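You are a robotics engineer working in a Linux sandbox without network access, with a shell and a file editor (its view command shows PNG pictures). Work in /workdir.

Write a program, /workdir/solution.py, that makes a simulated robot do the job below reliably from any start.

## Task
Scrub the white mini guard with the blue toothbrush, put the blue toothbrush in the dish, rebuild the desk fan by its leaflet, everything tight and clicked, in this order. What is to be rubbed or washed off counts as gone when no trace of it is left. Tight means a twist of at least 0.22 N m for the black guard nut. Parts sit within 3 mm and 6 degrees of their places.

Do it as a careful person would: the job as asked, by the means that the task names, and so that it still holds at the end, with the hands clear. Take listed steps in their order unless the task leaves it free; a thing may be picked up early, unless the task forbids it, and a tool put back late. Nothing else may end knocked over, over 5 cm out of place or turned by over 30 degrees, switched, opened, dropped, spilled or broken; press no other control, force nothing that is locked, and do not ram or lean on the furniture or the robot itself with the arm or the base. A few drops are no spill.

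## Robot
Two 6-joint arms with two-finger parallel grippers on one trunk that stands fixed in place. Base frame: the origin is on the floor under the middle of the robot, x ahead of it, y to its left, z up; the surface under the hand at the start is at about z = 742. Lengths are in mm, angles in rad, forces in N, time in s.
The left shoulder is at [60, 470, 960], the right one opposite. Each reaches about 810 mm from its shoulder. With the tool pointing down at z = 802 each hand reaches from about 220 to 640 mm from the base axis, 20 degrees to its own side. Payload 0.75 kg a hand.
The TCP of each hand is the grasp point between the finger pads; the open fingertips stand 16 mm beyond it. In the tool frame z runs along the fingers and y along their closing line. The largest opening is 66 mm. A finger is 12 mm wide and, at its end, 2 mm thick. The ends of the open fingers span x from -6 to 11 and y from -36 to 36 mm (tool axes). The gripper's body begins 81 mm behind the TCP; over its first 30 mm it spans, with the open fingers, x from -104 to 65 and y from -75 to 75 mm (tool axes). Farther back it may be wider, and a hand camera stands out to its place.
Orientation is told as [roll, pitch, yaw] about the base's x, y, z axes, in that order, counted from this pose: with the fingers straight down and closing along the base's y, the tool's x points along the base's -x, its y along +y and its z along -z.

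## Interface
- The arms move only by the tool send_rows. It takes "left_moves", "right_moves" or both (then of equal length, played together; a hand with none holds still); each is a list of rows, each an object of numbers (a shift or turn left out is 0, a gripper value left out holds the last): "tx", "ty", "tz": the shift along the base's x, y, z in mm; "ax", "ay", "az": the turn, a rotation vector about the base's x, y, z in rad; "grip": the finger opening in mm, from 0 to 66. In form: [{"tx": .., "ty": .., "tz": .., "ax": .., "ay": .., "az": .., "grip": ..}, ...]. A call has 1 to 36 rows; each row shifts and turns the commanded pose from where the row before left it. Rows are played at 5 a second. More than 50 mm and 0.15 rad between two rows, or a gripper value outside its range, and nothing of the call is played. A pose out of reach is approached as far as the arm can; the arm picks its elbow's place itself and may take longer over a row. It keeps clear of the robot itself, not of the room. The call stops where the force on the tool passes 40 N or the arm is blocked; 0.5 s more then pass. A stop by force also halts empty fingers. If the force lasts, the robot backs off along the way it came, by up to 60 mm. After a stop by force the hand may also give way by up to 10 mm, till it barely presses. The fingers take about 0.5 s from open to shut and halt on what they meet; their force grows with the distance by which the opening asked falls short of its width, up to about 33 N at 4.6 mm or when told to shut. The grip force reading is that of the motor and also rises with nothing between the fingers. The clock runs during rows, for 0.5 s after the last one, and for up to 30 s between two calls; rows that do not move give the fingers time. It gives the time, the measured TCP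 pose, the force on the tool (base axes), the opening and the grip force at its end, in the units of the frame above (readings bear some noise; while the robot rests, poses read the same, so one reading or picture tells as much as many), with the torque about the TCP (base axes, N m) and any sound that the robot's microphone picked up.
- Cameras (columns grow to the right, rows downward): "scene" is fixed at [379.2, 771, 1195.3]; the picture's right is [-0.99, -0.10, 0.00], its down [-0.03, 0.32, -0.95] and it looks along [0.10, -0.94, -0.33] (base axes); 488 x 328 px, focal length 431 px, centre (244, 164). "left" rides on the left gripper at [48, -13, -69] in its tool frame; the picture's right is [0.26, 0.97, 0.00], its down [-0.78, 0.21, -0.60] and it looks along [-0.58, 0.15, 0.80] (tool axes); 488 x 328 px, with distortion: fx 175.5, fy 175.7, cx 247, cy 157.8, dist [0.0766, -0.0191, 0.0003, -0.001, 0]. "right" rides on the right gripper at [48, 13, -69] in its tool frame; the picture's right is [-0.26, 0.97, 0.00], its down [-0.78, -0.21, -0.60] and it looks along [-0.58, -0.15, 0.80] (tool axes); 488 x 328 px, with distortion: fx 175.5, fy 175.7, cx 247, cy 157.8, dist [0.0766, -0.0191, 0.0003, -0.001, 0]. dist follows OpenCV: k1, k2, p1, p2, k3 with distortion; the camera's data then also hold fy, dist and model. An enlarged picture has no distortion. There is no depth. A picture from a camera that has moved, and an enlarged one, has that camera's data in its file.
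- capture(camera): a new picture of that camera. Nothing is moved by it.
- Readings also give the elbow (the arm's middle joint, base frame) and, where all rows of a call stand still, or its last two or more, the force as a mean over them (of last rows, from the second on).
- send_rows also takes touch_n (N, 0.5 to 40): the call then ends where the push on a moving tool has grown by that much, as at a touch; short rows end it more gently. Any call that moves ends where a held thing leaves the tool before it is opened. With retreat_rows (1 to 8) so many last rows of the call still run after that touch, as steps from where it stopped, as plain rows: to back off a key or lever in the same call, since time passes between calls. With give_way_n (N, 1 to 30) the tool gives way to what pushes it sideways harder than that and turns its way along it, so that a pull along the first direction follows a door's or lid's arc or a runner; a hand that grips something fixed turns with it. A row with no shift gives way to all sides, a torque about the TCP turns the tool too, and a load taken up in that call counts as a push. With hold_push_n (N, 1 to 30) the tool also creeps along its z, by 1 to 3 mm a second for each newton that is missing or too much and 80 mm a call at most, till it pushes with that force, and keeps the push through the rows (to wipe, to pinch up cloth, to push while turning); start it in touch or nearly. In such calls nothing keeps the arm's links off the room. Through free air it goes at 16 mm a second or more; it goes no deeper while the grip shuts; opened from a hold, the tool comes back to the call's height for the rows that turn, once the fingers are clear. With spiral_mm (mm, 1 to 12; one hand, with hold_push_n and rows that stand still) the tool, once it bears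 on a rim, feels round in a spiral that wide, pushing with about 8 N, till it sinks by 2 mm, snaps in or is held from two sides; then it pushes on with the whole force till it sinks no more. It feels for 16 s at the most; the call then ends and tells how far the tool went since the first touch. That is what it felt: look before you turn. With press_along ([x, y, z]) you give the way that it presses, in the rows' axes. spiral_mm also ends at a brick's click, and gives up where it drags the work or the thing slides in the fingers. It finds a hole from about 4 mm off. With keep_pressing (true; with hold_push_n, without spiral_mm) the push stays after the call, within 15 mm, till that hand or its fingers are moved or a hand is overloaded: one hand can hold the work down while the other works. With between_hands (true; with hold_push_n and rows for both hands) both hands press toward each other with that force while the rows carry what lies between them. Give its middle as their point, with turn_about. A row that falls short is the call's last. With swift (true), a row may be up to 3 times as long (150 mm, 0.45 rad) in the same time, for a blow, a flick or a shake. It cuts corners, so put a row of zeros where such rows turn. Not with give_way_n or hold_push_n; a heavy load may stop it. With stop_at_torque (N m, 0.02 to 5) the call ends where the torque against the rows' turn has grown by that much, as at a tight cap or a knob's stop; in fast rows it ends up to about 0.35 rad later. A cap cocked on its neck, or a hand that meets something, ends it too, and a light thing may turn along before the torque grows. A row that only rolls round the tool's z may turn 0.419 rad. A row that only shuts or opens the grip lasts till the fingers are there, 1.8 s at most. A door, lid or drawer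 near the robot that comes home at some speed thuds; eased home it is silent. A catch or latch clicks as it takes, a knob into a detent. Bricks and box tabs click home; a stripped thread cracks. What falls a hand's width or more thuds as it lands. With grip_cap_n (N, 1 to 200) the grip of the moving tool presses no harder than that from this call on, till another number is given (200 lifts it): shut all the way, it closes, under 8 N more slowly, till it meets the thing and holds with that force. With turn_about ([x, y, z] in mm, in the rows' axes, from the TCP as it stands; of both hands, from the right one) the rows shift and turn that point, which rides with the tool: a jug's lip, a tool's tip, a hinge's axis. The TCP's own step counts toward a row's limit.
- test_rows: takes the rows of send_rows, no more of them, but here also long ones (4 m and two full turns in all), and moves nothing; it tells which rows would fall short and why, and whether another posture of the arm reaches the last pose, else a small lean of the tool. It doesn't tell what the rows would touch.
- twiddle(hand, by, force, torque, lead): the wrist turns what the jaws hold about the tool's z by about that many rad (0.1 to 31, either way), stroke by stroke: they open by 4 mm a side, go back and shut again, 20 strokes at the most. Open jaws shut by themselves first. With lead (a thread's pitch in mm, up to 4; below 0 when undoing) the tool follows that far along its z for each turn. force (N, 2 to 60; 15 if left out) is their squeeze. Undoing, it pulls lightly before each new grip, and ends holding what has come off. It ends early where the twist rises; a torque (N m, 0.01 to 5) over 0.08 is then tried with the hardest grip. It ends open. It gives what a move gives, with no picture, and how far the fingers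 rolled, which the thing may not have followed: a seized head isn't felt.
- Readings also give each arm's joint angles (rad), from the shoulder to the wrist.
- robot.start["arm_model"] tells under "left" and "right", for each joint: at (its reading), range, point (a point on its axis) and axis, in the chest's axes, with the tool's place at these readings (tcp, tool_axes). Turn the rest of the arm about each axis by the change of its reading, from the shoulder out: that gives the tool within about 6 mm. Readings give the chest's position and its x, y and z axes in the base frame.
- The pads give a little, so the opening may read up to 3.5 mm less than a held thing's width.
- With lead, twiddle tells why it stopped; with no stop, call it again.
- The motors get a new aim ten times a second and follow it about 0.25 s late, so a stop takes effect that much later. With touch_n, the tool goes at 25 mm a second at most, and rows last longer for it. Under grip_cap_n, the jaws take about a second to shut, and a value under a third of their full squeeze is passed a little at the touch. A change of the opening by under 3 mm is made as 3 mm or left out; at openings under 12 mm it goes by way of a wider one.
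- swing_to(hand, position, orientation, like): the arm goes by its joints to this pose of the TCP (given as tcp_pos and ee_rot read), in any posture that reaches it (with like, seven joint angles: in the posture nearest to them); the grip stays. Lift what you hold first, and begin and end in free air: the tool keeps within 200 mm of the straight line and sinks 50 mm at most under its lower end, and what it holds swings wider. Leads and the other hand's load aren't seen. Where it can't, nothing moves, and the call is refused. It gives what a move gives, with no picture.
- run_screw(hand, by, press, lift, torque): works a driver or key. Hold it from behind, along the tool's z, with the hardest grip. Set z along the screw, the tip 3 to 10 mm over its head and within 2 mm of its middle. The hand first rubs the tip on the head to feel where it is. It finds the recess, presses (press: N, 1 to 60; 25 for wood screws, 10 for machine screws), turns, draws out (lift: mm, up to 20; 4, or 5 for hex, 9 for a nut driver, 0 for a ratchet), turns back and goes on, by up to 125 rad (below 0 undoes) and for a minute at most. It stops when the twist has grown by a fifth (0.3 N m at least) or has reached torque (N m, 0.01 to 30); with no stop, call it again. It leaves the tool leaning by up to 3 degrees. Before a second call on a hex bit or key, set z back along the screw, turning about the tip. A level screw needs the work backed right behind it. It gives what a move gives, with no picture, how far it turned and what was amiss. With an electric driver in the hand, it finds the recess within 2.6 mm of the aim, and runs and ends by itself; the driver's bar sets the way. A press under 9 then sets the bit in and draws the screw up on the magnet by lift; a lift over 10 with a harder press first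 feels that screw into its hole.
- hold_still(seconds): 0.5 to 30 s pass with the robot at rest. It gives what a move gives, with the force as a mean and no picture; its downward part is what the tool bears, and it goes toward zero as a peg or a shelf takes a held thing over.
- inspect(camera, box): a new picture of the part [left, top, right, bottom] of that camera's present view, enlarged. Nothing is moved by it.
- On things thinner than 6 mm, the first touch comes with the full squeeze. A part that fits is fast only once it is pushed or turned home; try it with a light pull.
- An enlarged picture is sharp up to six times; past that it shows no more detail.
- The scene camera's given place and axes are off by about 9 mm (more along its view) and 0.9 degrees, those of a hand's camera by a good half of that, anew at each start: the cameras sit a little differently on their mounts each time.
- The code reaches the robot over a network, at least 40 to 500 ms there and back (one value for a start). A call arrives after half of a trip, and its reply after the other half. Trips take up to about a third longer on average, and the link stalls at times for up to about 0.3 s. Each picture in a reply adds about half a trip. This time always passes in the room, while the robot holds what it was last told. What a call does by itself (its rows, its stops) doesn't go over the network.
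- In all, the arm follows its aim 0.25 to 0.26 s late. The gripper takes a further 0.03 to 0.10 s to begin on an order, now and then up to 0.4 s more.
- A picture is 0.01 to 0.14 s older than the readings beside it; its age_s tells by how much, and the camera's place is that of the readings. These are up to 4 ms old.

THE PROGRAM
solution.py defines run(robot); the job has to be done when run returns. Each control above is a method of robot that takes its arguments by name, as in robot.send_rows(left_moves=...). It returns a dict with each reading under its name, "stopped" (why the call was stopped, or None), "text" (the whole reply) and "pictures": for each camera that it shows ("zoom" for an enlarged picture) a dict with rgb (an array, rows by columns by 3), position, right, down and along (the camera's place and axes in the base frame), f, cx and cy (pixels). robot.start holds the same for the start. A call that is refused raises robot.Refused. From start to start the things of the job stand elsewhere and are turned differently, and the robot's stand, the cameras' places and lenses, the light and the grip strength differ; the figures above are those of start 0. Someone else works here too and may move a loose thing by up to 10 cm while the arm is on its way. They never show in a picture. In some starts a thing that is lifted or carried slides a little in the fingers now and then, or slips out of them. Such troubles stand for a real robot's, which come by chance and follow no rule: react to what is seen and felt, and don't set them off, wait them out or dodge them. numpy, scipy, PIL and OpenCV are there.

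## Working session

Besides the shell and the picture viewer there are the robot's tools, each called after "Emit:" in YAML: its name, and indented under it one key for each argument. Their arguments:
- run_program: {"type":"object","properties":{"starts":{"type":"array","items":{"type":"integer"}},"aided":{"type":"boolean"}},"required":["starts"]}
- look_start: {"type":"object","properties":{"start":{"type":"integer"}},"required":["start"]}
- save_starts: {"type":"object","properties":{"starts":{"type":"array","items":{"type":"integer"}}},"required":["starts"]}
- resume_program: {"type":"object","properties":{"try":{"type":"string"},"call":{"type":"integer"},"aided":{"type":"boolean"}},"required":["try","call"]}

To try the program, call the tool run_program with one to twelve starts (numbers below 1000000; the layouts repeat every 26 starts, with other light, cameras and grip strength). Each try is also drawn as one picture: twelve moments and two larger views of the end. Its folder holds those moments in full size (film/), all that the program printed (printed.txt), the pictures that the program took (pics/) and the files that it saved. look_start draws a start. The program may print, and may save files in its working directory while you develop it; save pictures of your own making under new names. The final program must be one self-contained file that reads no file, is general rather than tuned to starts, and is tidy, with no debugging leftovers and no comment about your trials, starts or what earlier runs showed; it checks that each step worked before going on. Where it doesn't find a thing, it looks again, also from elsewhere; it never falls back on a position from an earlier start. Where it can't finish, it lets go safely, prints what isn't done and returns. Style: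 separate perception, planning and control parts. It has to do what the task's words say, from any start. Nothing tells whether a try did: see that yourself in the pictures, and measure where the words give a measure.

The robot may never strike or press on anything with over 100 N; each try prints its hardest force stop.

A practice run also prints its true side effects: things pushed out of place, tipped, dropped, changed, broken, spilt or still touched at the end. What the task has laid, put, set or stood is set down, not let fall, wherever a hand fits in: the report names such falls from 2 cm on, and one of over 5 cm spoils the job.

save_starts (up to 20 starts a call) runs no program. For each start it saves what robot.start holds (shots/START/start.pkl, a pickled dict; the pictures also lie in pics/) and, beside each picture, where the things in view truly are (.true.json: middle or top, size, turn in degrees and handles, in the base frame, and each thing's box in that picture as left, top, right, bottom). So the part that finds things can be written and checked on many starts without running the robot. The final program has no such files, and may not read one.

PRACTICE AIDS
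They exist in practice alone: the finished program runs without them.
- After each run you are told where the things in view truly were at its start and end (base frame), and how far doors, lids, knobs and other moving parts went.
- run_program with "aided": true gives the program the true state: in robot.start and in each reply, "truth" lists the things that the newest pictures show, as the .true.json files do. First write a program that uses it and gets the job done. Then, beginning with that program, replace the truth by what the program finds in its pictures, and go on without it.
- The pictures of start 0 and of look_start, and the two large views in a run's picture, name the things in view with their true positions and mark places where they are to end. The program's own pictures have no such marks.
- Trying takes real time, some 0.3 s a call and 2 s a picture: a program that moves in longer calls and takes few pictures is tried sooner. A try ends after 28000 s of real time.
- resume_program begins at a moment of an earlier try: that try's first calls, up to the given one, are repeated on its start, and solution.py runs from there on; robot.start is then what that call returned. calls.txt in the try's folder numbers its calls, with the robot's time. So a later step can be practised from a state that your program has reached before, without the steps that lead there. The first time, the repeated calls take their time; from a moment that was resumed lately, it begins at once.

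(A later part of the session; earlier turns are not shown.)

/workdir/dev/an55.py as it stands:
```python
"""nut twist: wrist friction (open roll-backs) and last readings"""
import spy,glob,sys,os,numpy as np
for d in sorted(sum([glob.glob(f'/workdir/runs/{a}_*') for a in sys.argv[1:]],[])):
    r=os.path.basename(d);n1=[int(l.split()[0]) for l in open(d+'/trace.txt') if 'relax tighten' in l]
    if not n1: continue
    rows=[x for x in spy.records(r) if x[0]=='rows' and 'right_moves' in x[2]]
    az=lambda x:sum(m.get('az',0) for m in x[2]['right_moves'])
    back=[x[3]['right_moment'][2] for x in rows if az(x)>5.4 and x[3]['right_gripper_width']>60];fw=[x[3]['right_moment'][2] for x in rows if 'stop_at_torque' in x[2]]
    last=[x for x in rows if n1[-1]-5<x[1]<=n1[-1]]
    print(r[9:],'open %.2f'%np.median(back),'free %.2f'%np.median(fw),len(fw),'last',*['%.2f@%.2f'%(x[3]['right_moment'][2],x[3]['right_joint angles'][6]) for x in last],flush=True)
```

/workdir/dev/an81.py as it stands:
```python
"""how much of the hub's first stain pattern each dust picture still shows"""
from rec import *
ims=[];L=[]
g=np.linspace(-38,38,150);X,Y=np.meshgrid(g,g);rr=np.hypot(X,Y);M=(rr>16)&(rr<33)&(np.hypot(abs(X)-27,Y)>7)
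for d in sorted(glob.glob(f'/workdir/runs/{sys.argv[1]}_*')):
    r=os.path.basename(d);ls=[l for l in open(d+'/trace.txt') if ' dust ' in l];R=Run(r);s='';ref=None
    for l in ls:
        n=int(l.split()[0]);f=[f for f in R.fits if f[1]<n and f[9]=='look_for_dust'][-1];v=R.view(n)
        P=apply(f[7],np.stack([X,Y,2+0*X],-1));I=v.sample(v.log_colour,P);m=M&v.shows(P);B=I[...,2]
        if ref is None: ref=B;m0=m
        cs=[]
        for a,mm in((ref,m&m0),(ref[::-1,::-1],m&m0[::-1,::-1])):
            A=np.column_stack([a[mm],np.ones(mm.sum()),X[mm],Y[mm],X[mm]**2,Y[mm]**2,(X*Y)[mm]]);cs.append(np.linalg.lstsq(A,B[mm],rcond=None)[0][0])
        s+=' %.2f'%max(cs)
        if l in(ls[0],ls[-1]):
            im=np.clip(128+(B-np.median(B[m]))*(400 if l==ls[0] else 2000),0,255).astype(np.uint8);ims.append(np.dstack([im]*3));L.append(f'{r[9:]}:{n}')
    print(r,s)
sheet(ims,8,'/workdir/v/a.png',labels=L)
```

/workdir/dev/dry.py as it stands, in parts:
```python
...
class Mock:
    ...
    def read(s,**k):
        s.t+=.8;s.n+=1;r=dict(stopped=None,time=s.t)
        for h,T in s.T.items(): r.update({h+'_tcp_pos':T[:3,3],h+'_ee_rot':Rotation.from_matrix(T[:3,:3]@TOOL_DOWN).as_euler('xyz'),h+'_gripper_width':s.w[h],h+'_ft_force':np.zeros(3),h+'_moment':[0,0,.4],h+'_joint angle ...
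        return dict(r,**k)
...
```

```bash
cd /workdir/dev && python3 an81.py 082 2>&1 | tail -14; awk '$1>=478 && $1<=616' ../runs/082_start1008/trace.txt | cut -c1-170 | tail -30
```

```text
082_start1007  1.00 1.05 0.49 0.38 0.40 0.39 0.32 0.04
082_start1008  1.00 0.43 0.22 0.18 0.16 -0.01
082_start1031  1.00 0.97 0.50 0.11 0.00 0.00
082_start1035  1.00 0.49 0.40 0.34 -0.03
082_start1037  1.00 0.40 0.40 0.33 0.07
082_start1045  1.00 0.90 0.37 0.20 0.01
082_start1049  1.00 0.45 0.45 0.42 0.41 0.25 0.25 0.27 0.27 0.04
082_start1060  1.00 0.97 0.54 0.12 0.24 0.20 0.21 0.03
082_start1074  1.00 0.99 0.33 0.34 0.19 0.00
082_start1076  1.00 0.53 0.26 0.10 0.07
082_start1082  1.00 0.64 0.34 0.27 0.27 0.25 0.01
082_start1084  1.00 0.45 0.26 0.06
478 928   fit white measure 0.88/0.9 at [ 396.8 -150.9  838.5] d -0.3 -0.7 -0.4 /-2 6 4
478 928 ===== tighten the guard nut cpu 85
478 928 pick black guard nut left cost 11 lean 0.75 [653.4 234.5 743.5] -> [ 397.8 -150.7  847. ]
485 946   fit black pick 1.00/0.4 at [653.4 234.  742.8] d 0.0 -0.5 -0.7 /-0 2 -0
488 949   fit black take 0.90/0.4 at [653.1 234.1 742.7] d -0.3 0.1 -0.1 /0 -0 0
493 955   settle 4 -1.0 0.1 -0.8 /2 1 -4
494 957   took 40.3
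495 958 fit_on
501 969   held black 1.00 at [ 397.  -151.1  873.6] d 0.3 -0.5 0.4 /-5 -0 1
503 972   settle 1 -0.4 0.2 -0.7 /-1 -4 -3
505 975   descend True 0.1 -0.0 0.4 /-2 -3 -2 [-4.0, 7.1, 2.3]
506 975   held black 0.95 at [ 397.3 -149.9  847. ] d -0.0 -0.1 0.1 /-6 0 1
506 975   relax release [ 394.  -144.3  867.6] [-4.0, 7.1, 2.3] -0.03
518 997   fit black measure 0.97/0.4 at [ 397.9 -150.6  847.2] d 0.6 -0.7 0.2 /6 9 0
524 1009   settle 1 -0.5 -0.4 -1.1 /3 -4 -2
530 1023   settle 1 -0.2 -0.3 0.3 /4 -7 -0
537 1038   settle 2 -0.6 0.2 -0.1 /2 -2 -2
543 1052   settle 1 0.1 0.2 0.8 /3 -3 -3
548 1064   settle 0 -0.1 0.5 1.1 /3 -5 -13
555 1079   settle 2 0.2 0.2 1.1 /-1 -2 1
561 1093   settle 1 0.3 0.4 1.0 /0 -5 -0
564 1100 ** send_rows stopped in row 13 (right hand): the torque grew by the amount asked; the commanded pose is now the measured one None
564 1100   relax leave_nut [ 395.2 -149.1  865.8] [-0.9, -0.7, 0.1] -0.04
576 1121   settle 3 -0.7 -0.4 -0.9 /-4 4 1
587 1133   relax leave_nut [ 397.  -150.7  864.6] [1.1, -0.3, 0.4] 0.38
598 1150   fit black measure 0.93/0.4 at [ 397.7 -150.6  839.9] d -0.1 0.1 0.3 /2 10 0
606 1166   fit white measure 0.89/0.8 at [ 396.2 -149.2  837.8] d -0.6 1.7 -0.7 /-3 -0 -3
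614 1183   fit white measure 0.87/0.9 at [ 396.8 -150.6  838.4] d 0.5 -1.4 0.6 /4 2 4
614 1183 ===== click the impeller on cpu 93
614 1183 pick yellow impeller left cost 6 lean 0.70 [626.8  90.  743. ] -> [ 397.8 -150.8  858. ]
```

```bash
cd /workdir/dev && sed -i "s/'relax tighten' in l/('relax tighten' in l or 'relax leave_nut' in l)/" an55.py && python3 an55.py 082; grep -n "def tighten" -A95 ../src/80_job.py | head -170
```

```text
1007 open 0.01 free 0.04 7 last 0.00@-1.05 -0.03@-1.05 0.20@-1.05 0.44@-1.05
1008 open 0.01 free 0.02 7 last 0.30@-0.84 0.26@-0.81 0.30@-0.80 0.36@-0.78 0.38@-0.76
1031 open 0.01 free 0.03 7 last 0.00@-0.98 -0.01@-0.98 0.23@-0.98 0.40@-0.98
1035 open 0.01 free 0.05 7 last 0.20@-0.85 0.24@-0.83 0.27@-0.81 0.35@-0.79 0.40@-0.77
1037 open -0.01 free 0.02 7 last -0.02@-1.04 0.21@-1.03 0.36@-1.03 0.43@-1.01
1045 open -0.03 free 0.02 7 last 0.14@-0.92 0.19@-0.90 0.28@-0.88 0.33@-0.87 0.39@-0.84
1049 open 0.01 free 0.05 7 last 0.29@-0.78 0.33@-0.75 0.31@-0.73 0.31@-0.70 0.42@-0.69
1060 open 0.00 free 0.03 7 last 0.19@-0.98 0.30@-0.97 0.34@-0.95 0.33@-0.92 0.41@-0.91
1074 open -0.01 free 0.03 7 last 0.04@-0.99 0.00@-1.00 0.20@-1.00 0.44@-1.00
1076 open -0.01 free 0.03 7 last 0.19@-1.05 0.37@-1.05 0.33@-1.02 0.33@-0.99 0.40@-0.97
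1082 open 0.00 free 0.02 7 last -0.02@-0.95 0.01@-0.95 0.22@-0.95 0.42@-0.95
1084 open -0.01 free 0.04 7 last 0.00@-0.99 0.03@-0.99 0.22@-0.99 0.41@-0.99
300:    def tighten_nut(self, arm):
301-        self.approach_nut(arm, -1.0)
302-        self.grip_nut(arm, -1.0, 200)
303-        twist = 0.0
304-        for count in range(45):
305-            stopped = arm.roll(0.025 if count < 3 or twist > 0.12 else 0.07, 0.04)
306-            twist = arm.reading("moment")[2]
307-            if stopped or twist > FINAL_TWIST:
308-                break
309-        above_studs = arm.pose[2, 3] - 16 > self.seat(self.bench.motor, STUD_TOP - 1)[2, 3]
310-        self.leave_nut(arm)
311-        if twist < 0.8 * FINAL_TWIST or not above_studs:
312-            raise Trouble("the nut is not tight yet")
313-
314-    def click_home(self, thing):
315-        """Presses a mounted part down until it snaps: in the grip first, then with the fingertips, and harder the next time."""
316-        def snapped():
317-            return "snap" in "".join(self.link.sounds).rpartition("pop")[2]
318-
319-        if holder := self.hands.holder(thing):
320-            holder.press(snapped, 19)
321-            self.hands.release(holder)
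322-        else:
323-            self.hands.measure(self.hands.watcher(thing.middle), thing, leeway(2, 1, 0.005, 0.001))
324-        if not snapped() and (touch := self.planner.pressing_touch(thing)):
325-            arm = self.hands.touch(*touch)
326-            arm.press(snapped, *(FIRM_PRESS if holder else HARD_PRESS))
327-            arm.line(raised(arm.pose, 25))
328-        if not snapped():
329-            raise Trouble(f"the {thing.part.name} has not clicked")
330-
331-    def mount_impeller(self):
332-        impeller, motor = self.bench.impeller, self.bench.motor
333-        if not impeller.mounted:
334-            self.link.sounds.clear()
335-            self.mount(impeller, motor, self.seat(motor, IMPELLER_LOOSE), [SHAFT_TIP - IMPELLER_LOOSE])
336-        self.click_home(impeller)
337-
338-    def mount_teal_guard(self):
339-        guard, white = self.bench.teal, self.bench.white
340-        seat = self.seat(white, TAB_TOP)
341-        if not guard.mounted:
342-            self.hands.release(self.mount(guard, white, seat, [16]))
343-        self.confirm(self.hands.use("right"), guard, seat)
344-
345-    def mount_cap(self, end):
346-        cap, white = self.bench.caps[end < 0], self.bench.white
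347-        if not cap.mounted:
348-            self.link.sounds.clear()
349-            self.mount(cap, white, self.seat(white, CAP_LOOSE, end * PIN_REACH), [11.5])
350-        self.click_home(cap)
351-
352-
353-def run(robot):
354-    Job(robot).run()
```

View /workdir/v/a.png

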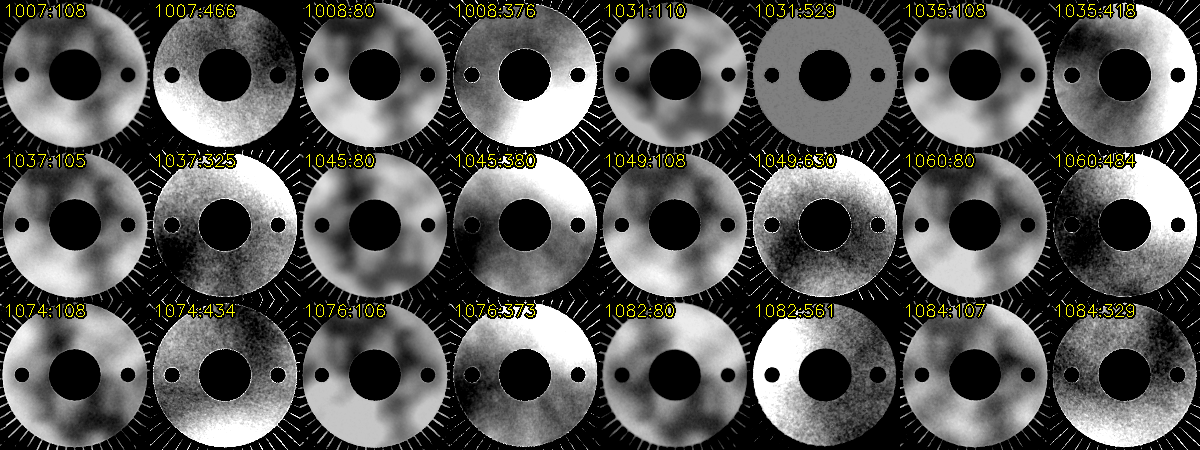

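```bash
cd /workdir && cat build.sh && ./build.sh final && wc solution.py && grep -n -i "say(\|DEV\|spy\|open(\|pickle\|truth\|debug\|TODO\|start [0-9]" solution.py; python3 -c "import ast;ast.parse(open('solution.py').read())"; python3 -m pyflakes solution.py 2>&1 | head; diff old/solution_075.py solution.py; sed -n 1,420p solution.py
```

```text
#!/bin/bash
# ./build.sh final | ./build.sh [install args, e.g. "resume=('027_start14','impeller'),stop='teal'"]
cd /workdir
if [ "$1" = final ]; then cat src/*.py | grep -v '#DEV$' > solution.py; else
(echo "import os;os.environ['OMP_NUM_THREADS']=os.environ['OPENBLAS_NUM_THREADS']='1'"; cat src/*.py; echo "import sys;sys.path.insert(0,'/workdir/dev');import spy;spy.install(globals(),$1)") > solution.py; fi
mkdir -p /tmp/chk && cd /tmp/chk && python3 /workdir/solution.py
  2495  14691 120908 solution.py
430:    Returns the standard deviation, in mm, that is left in the cameras' places on the hands.
python3.13: No module named pyflakes
961c961
<     halo(YELLOW, 0.4, 20, 66, 84, 24) + halo(YELLOW, 0.5, 38, 10, 100, 12),
---
>     halo(YELLOW + LIGHT / 2, 0.5, 20, 66, 84, 24) + halo(YELLOW, 0.25, 38, 10, 100, 12),
"""Scrub the white guard, put the toothbrush in the dish and rebuild the desk fan."""

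import collections
import contextlib
import dataclasses
import functools
import itertools
import math

import cv2
import numpy as np
from scipy import ndimage, sparse
from scipy.sparse.csgraph import connected_components
from scipy.spatial import ConvexHull
from scipy.spatial.distance import cdist
from scipy.spatial.transform import Rotation


# ======================================================================
# Geometry and arm kinematics
# ======================================================================

UP = np.array([0.0, 0.0, 1.0])
TOOL_DOWN = np.diag([-1.0, 1.0, -1.0])
SIDES = ("left", "right")
TABLE_Z = 742.0
BOTH = (1, -1)


def rot_y(a):
    c, s = math.cos(a), math.sin(a)
    return np.array([[c, 0, s], [0, 1, 0], [-s, 0, c]])


def rot_z(a):
    c, s = math.cos(a), math.sin(a)
    return np.array([[c, -s, 0], [s, c, 0], [0, 0, 1]])


def rot(vector):
    return cv2.Rodrigues(np.array(vector, float))[0]


def rotvec(R):
    return Rotation.from_matrix(R).as_rotvec()


def pose(R=None, p=(0, 0, 0)):
    T = np.eye(4)
    if R is not None:
        T[:3, :3] = R
    T[:3, 3] = p
    return T


def inverse(T):
    return pose(T[:3, :3].T, -T[:3, :3].T @ T[:3, 3])


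def apply(T, points):
    return np.asarray(points, float) @ T[:3, :3].T + T[:3, 3]


def shifted(T, shift):
    return pose(T[:3, :3], T[:3, 3] + shift)


def nudged(T, twist):
    """T shifted by twist[:3] and turned about its own origin by twist[3:], in base axes."""
    return pose(rot(twist[3:]) @ T[:3, :3], T[:3, 3] + twist[:3])


def difference(A, B):
    """The twist that takes B to A."""
    return np.concatenate([A[:3, 3] - B[:3, 3], rotvec(A[:3, :3] @ B[:3, :3].T)])


def is_near(A, B, distance):
    """Whether two poses are within a distance, a turn counting as 100 mm for each radian."""
    return norm(difference(A, B) * [1, 1, 1, 100, 100, 100]) < distance


def norm(v):
    return np.linalg.norm(v, axis=-1)


def unit(v):
    v = np.asarray(v, float)
    return v / np.maximum(np.linalg.norm(v, axis=-1, keepdims=True), 1e-9)


def wrap(angle, period=2 * math.pi):
    return (angle + period / 2) % period - period / 2


def heading(angle):
    return np.array([math.cos(angle), math.sin(angle), 0.0])


def spokes(count):
    return np.array([heading(2 * math.pi * (i + 0.5) / count) for i in range(count)])


def bearing(v):
    return math.atan2(v[1], v[0])


def yaw_of(T):
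    return bearing(T[:3, 0])


def tilt_of(T):
    return math.acos(np.clip(T[2, 2], -1, 1))


def roll_of(T):
    return math.atan2(T[2, 1], T[2, 2])


def upright(p, yaw=0.0):
    return pose(rot_z(yaw), p)


def tool_rotation(yaw, lean=0.0):
    """Fingers closing level and across `yaw`, their tips leaning that way by `lean`."""
    return rot_z(yaw) @ rot_y(-lean) @ TOOL_DOWN


def pinch(point, lean, yaw=0.0, depth=0.0):
    """The tool pose whose fingertips reach `depth` beyond the point."""
    return pose(tool_rotation(yaw, lean), point) @ pose(p=[-2.5, 0, depth - 16])


def fingertip(point, lean, yaw=0.0):
    """The tool pose that has the lowest part of its fingertips at the point."""
    return pinch(point, lean, yaw) @ pose(p=[-np.clip(15 * lean, -4.5, 4.5), 0, 0])


PAD = pose(p=[2.5, 0, 10])


def backed(T, distance):
    """A tool pose drawn back along its fingers."""
    return shifted(T, -distance * T[:3, 2])


def raised(T, height):
    return shifted(T, height * UP)


def between(A, B, step, turn_step):
    """Evenly spaced poses from just after A to B."""
    d = difference(B, A)
    n = max(1, math.ceil(norm(d[:3]) / step), math.ceil(norm(d[3:]) / turn_step))
    return [nudged(A, d * (i + 1) / n) for i in range(n)]


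class Kinematics:
    """One arm: its nominal chain, and the joint and camera errors that calibration finds."""

    UPPER_ARM, ELBOW_SET, FOREARM, HAND = 305.85, 0.19595, 300.0, 199.8
    LOW = np.array([-3.0, -1.76, 0.1, -2.9, 0.2, -3.03])
    HIGH = np.array([3.0, 1.22, 3.0, 2.9, 2.1, 3.03])
    CAMERA_MOUNT = {"left": ([-0.5437, -0.4182, 1.2640], [47.7, -12.7, -68.7]),
                    "right": ([-0.4483, -0.5823, 1.7591], [47.7, 12.7, -68.7])}

    def __init__(self, side):
        self.sign = 1 if side == "right" else -1
        self.shoulder = np.array([60.0, -470.0 * self.sign, 960.0])
        turn, place = self.CAMERA_MOUNT[side]
        self.nominal_mount = pose(rot(turn), place)
        self.joint_error = np.zeros(6)
        self.mount_error = np.zeros(6)

    @property
    def mount(self):
        return nudged(self.nominal_mount, self.mount_error)

    def chain(self, q):
        """The tool pose, and a point on and the direction of each joint axis."""
        s = self.sign
        waist = rot_z(s * q[0])
        elbow = self.shoulder + waist @ rot_y(q[1] + self.ELBOW_SET)[:, 2] * self.UPPER_ARM
        forearm = waist @ rot_y(q[1] + q[2])
        wrist = elbow + forearm[:, 2] * self.FOREARM
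        rolled = forearm @ rot_z(s * q[3])
        tool = rolled @ rot_y(q[4]) @ rot_z(s * q[5])
        points = np.array([self.shoulder, self.shoulder, elbow, wrist, wrist, wrist])
        axes = np.array([s * UP, waist[:, 1], waist[:, 1], s * forearm[:, 2], rolled[:, 1], s * tool[:, 2]])
        return pose(tool, wrist + tool[:, 2] * self.HAND), points, axes

    def forward(self, q):
        return self.chain(q)[0]

    def jacobian(self, q, point=None):
        tool, points, axes = self.chain(q)
        point = tool[:3, 3] if point is None else point
        return np.vstack([np.cross(axes, point - points).T, axes.T])

    def wrist(self, T):
        """The wrist's place at this tool pose, from the shoulder."""
        return T[:3, 3] - T[:3, 2] * self.HAND - self.shoulder

    def joints(self, T):
        """Joint angles for a tool pose; out of reach, those of the stretched arm."""
        s, a, b = self.sign, self.UPPER_ARM, self.FOREARM
        w = self.wrist(T)
        bend = math.acos(max(-1.0, min(1.0, (w @ w - a * a - b * b) / (2 * a * b))))
        lift = math.atan2(math.hypot(w[0], w[1]), w[2]) - math.atan2(b * math.sin(bend), a + b * math.cos(bend))
        M = (rot_z(bearing(w)) @ rot_y(lift + bend)).T @ T[:3, :3]
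        return np.array([s * bearing(w), lift - self.ELBOW_SET, bend + self.ELBOW_SET,
                         s * math.atan2(M[1, 2], M[0, 2]), math.acos(max(-1.0, min(1.0, M[2, 2]))),
                         s * math.atan2(M[2, 1], -M[2, 0])])


def solid(bottom, top, x=0.0, y=0.0, half=(0, 0), r=0.0, hole=-1e6):
    """An upright prism: a rectangle of these half sizes grown by r, hollow out to `hole`."""
    return [x, y, 0.0, *half, hole, r, bottom, top]


def block(xs, ys, top):
    return solid(-50, top, sum(xs) / 2, sum(ys) / 2, ((xs[1] - xs[0]) / 2, (ys[1] - ys[0]) / 2))


def placed(solids, T):
    """Upright prisms that hold these solids once they are moved by T."""
    out = np.array(solids, float)
    half_height, slant = (out[:, 8] - out[:, 7]) / 2, norm(T[2, :2])
    middle = apply(T, np.column_stack([out[:, :2], out[:, 7] + half_height]))
    rise = abs(T[2, 2]) * half_height + out[:, 3:5] @ np.abs(T[2, :2]) + slant * out[:, 6]
    out[:, :2], out[:, 2], out[:, 7], out[:, 8] = middle[:, :2], yaw_of(T), middle[:, 2] - rise, middle[:, 2] + rise
    return out


def outline(solids):
    """Points round the top and bottom of each solid."""
    points = []
    for x, y, _, half_x, half_y, _, r, bottom, top in solids:
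        out = spokes(4 * math.ceil(0.8 + r / 16))
        points += [np.sign(out) * [half_x, half_y, 0] + r * out + [x, y, z] for z in (bottom, top)]
    return np.vstack(points)


def gaps(points, solids):
    """For each solid, its distance from the nearest of the points; negative if one is inside."""
    x, y, yaw, half_x, half_y, hole, r, bottom, top = solids.T
    dx, dy, z = points[:, :1] - x, points[:, 1:2] - y, points[:, 2:]

    def corner(a, b):
        return np.where((a > 0) & (b > 0), np.sqrt(a * a + b * b), np.maximum(a, b))

    core = corner(np.abs(dx * np.cos(yaw) + dy * np.sin(yaw)) - half_x, np.abs(dy * np.cos(yaw) - dx * np.sin(yaw)) - half_y)
    return corner(np.maximum(core - r, hole - core), np.maximum(bottom - z, z - top)).min(0)


# ======================================================================
# Perception: pictures and self-calibration
# ======================================================================

class Lens:
    """Maps between rays in a camera's frame and pixel indices."""

    def __init__(self, picture):
        self.focal = np.array([picture["f"], picture.get("fy", picture["f"])], float)
        self.centre = np.array([picture["cx"], picture["cy"]], float) - 0.5
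        self.dist = np.array(picture["dist"], float) if picture.get("dist") is not None else None
        self.size = np.array(picture["rgb"].shape[1::-1])

    def project(self, v):
        n = v[..., :2] / np.maximum(v[..., 2:], 1e-3)
        if self.dist is not None:
            k1, k2, p1, p2, _ = self.dist
            x, y = np.clip(n[..., 0], -3, 3), np.clip(n[..., 1], -3, 3)
            r2 = np.minimum(x * x + y * y, 3.5)
            n = n * (1 + k1 * r2 + k2 * r2 * r2)[..., None] + np.stack(
                [2 * p1 * x * y + p2 * (r2 + 2 * x * x), p1 * (r2 + 2 * y * y) + 2 * p2 * x * y], -1)
        return n * self.focal + self.centre

    def rays(self, pixels):
        n = (np.asarray(pixels, float).reshape(-1, 2) - self.centre) / self.focal
        if self.dist is not None and len(n):
            n = cv2.undistortPointsIter(n[:, None], np.eye(3), self.dist, None, None, (3, 50, 1e-9))[:, 0]
        return np.column_stack([n, np.ones(len(n))])


def finger_planes():
    """The faces of a hull round one finger, its pad lying in the tool's plane y = 0."""
    sections = [(17, -5, 9, 4), (0, -10, 14, 12), (-44, -28, 28, 26), (-62, -28, 28, 30)]
    return ConvexHull([(x, y, z) for z, back, front, thick in sections
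                       for x in (back, front) for y in (-0.5, thick)]).equations


FINGER_PLANES = finger_planes()


class View:
    """A hand camera's picture, placed by the calibrated kinematics of its arm."""

    def __init__(self, picture, kin, opening):
        self.rgb = np.ascontiguousarray(picture["rgb"], np.uint8)
        self.lens = Lens(picture)
        self.kin = kin
        self.opening = opening
        u, _, vt = np.linalg.svd(np.array([picture["right"], picture["down"], picture["along"]], float).T)
        self.read_joints = kin.joints(pose(u @ vt, picture["position"]) @ inverse(kin.nominal_mount))
        self.place()

    def place(self, reading_noise=0.0):
        self.joints = self.read_joints + self.kin.joint_error + reading_noise
        self.tool = self.kin.forward(self.joints)
        self.camera = self.tool @ self.kin.mount
        self.eye = self.camera[:3, 3]

    def to_camera(self, points):
        return (np.asarray(points, float) - self.eye) @ self.camera[:3, :3]

    def project(self, points):
        return self.lens.project(self.to_camera(points))

    def directions(self, pixels):
        return unit(self.lens.rays(pixels) @ self.camera[:3, :3].T)

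    def on_level(self, pixels, z):
        """Where the rays through these pixels meet the height z."""
        d = self.directions(pixels)
        return self.eye + d * ((z - self.eye[2]) / np.minimum(d[:, 2:], -1e-3))

    def behind_fingers(self, points):
        """Which of these points the hand's own fingers hide."""
        eye, ends = self.kin.mount[:3, 3], apply(inverse(self.tool), points)
        hidden = np.zeros(ends.shape[:-1], bool)
        for sign in (1, -1):
            normals = FINGER_PLANES[:, :3] * [1, sign, 1]
            outside = normals @ eye + FINGER_PLANES[:, 3] - FINGER_PLANES[:, 1] * self.opening / 2
            rate = (ends - eye) @ normals.T
            crossing = -outside / np.where(np.abs(rate) < 1e-9, 1e-9, rate)
            hidden |= np.where(rate < 0, crossing, 0).max(-1) < np.where(rate >= 0, crossing, 1).min(-1)
        return hidden

    def clear(self):
        """Mask of the pixels that show something other than the fingers."""
        width, height = self.lens.size
        pixels = np.stack(np.meshgrid(np.linspace(0, width - 1, width // 4), np.linspace(0, height - 1, height // 4)), -1)
        hidden = self.behind_fingers(self.eye + 500 * self.directions(pixels)).reshape(pixels.shape[:2])
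        return 1 - cv2.resize(cv2.dilate(hidden.astype(np.uint8), np.ones((3, 3))), (int(width), int(height)),
                              interpolation=cv2.INTER_NEAREST)

    def log_colour(self):
        return np.log(self.rgb.astype(np.float32) + 10)

    def in_picture(self, points):
        local = self.to_camera(points)
        pixels = self.lens.project(local)
        return (local[..., 2] > 10) & (pixels > 2).all(-1) & (pixels < self.lens.size - 3).all(-1)

    def sample(self, image, points):
        """The image's values where a two-dimensional array of points is seen."""
        pixels = np.clip(self.project(points), -9, 9999).astype(np.float32)
        return cv2.remap(image, pixels[..., 0], pixels[..., 1], cv2.INTER_LINEAR, borderMode=cv2.BORDER_REPLICATE)

    def shows(self, points):
        return self.in_picture(points) & (self.sample(self.clear, points) > 0)


def view_features(view):
    grey = cv2.cvtColor(view.rgb, cv2.COLOR_RGB2GRAY)
    sift = cv2.SIFT_create(900, contrastThreshold=0.015, enable_precise_upscale=True)
    keys, descriptors = sift.detectAndCompute(grey, view.clear)
    if len(keys) < 2:
        return np.zeros((0, 3)), np.zeros((0, 128), np.float32)
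    return view.lens.rays([k.pt for k in keys]), np.sqrt(descriptors / descriptors.sum(1, keepdims=True))


def match_features(first, second):
    """Index pairs of the features that two views share."""
    if min(len(first[0]), len(second[0])) < 20:
        return []
    likeness = first[1] @ second[1].T
    rows = np.arange(len(likeness))
    best = likeness.argmax(1)
    mutual = likeness.argmax(0)[best] == rows
    nearest = 1 - likeness[rows, best]
    likeness[rows, best] = 0
    a = np.flatnonzero(mutual & (nearest < 0.55 * (1 - likeness.max(1))))
    if len(a) < 18:
        return []
    _, fits = cv2.findEssentialMat(first[0][a, :2], second[0][best[a], :2], np.eye(3), cv2.RANSAC, 0.99, 0.004, 300)
    if fits is None or fits.sum() < 15:
        return []
    return [(i, best[i]) for i in a[fits[:, 0] > 0]]


def feature_tracks(views):
    """Scene points seen in several views: first guesses, and (view, point, x, y) for each sighting."""
    features = [view_features(v) for v in views]
    first = np.cumsum([0] + [len(f[0]) for f in features])
    links = np.array([(first[i] + a, first[j] + b) for i in range(len(views)) for j in range(i)
                      for a, b in match_features(features[i], features[j])]).reshape(-1, 2)
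    graph = sparse.coo_matrix((np.ones(len(links)), links.T), shape=(first[-1], first[-1]))
    labels = connected_components(graph, directed=False)[1]
    rays = np.vstack([f[0] for f in features])
    owner = np.repeat(np.arange(len(views)), np.diff(first))
    points, sightings = [], []
    for label in np.flatnonzero(np.bincount(labels) >= 3):
        members = np.flatnonzero(labels == label)
        if len(set(owner[members])) < max(3, len(members) - 1):
            continue
        eyes = np.array([views[i].eye for i in owner[members]])
        along = unit([views[owner[m]].camera[:3, :3] @ rays[m] for m in members])
        across = np.eye(3) - along[:, :, None] * along[:, None, :]
        if np.linalg.eigvalsh(across.sum(0))[0] < 0.02:
            continue
        point = np.linalg.solve(across.sum(0), np.einsum("nij,nj->i", across, eyes))
        if (unit(point - eyes) * along).sum(1).min() > math.cos(0.2):
            sightings += [(owner[m], len(points), *rays[m, :2]) for m in members]
            points.append(point)
    return np.array(points), np.array(sightings)
```

```bash
cd /workdir && cp solution.py old/solution_083.py && rm -rf old/src_083 && cp -r src old/src_083; df -h /workdir | tail -1; du -sh runs; free -m
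```

```text
/dev/vda        252G  4.8G   77G   6% /
2.9G	runs
               total        used        free      shared  buff/cache   available
Mem:            3984         350        2779          13        1096        3634
Swap:              0           0           0
```

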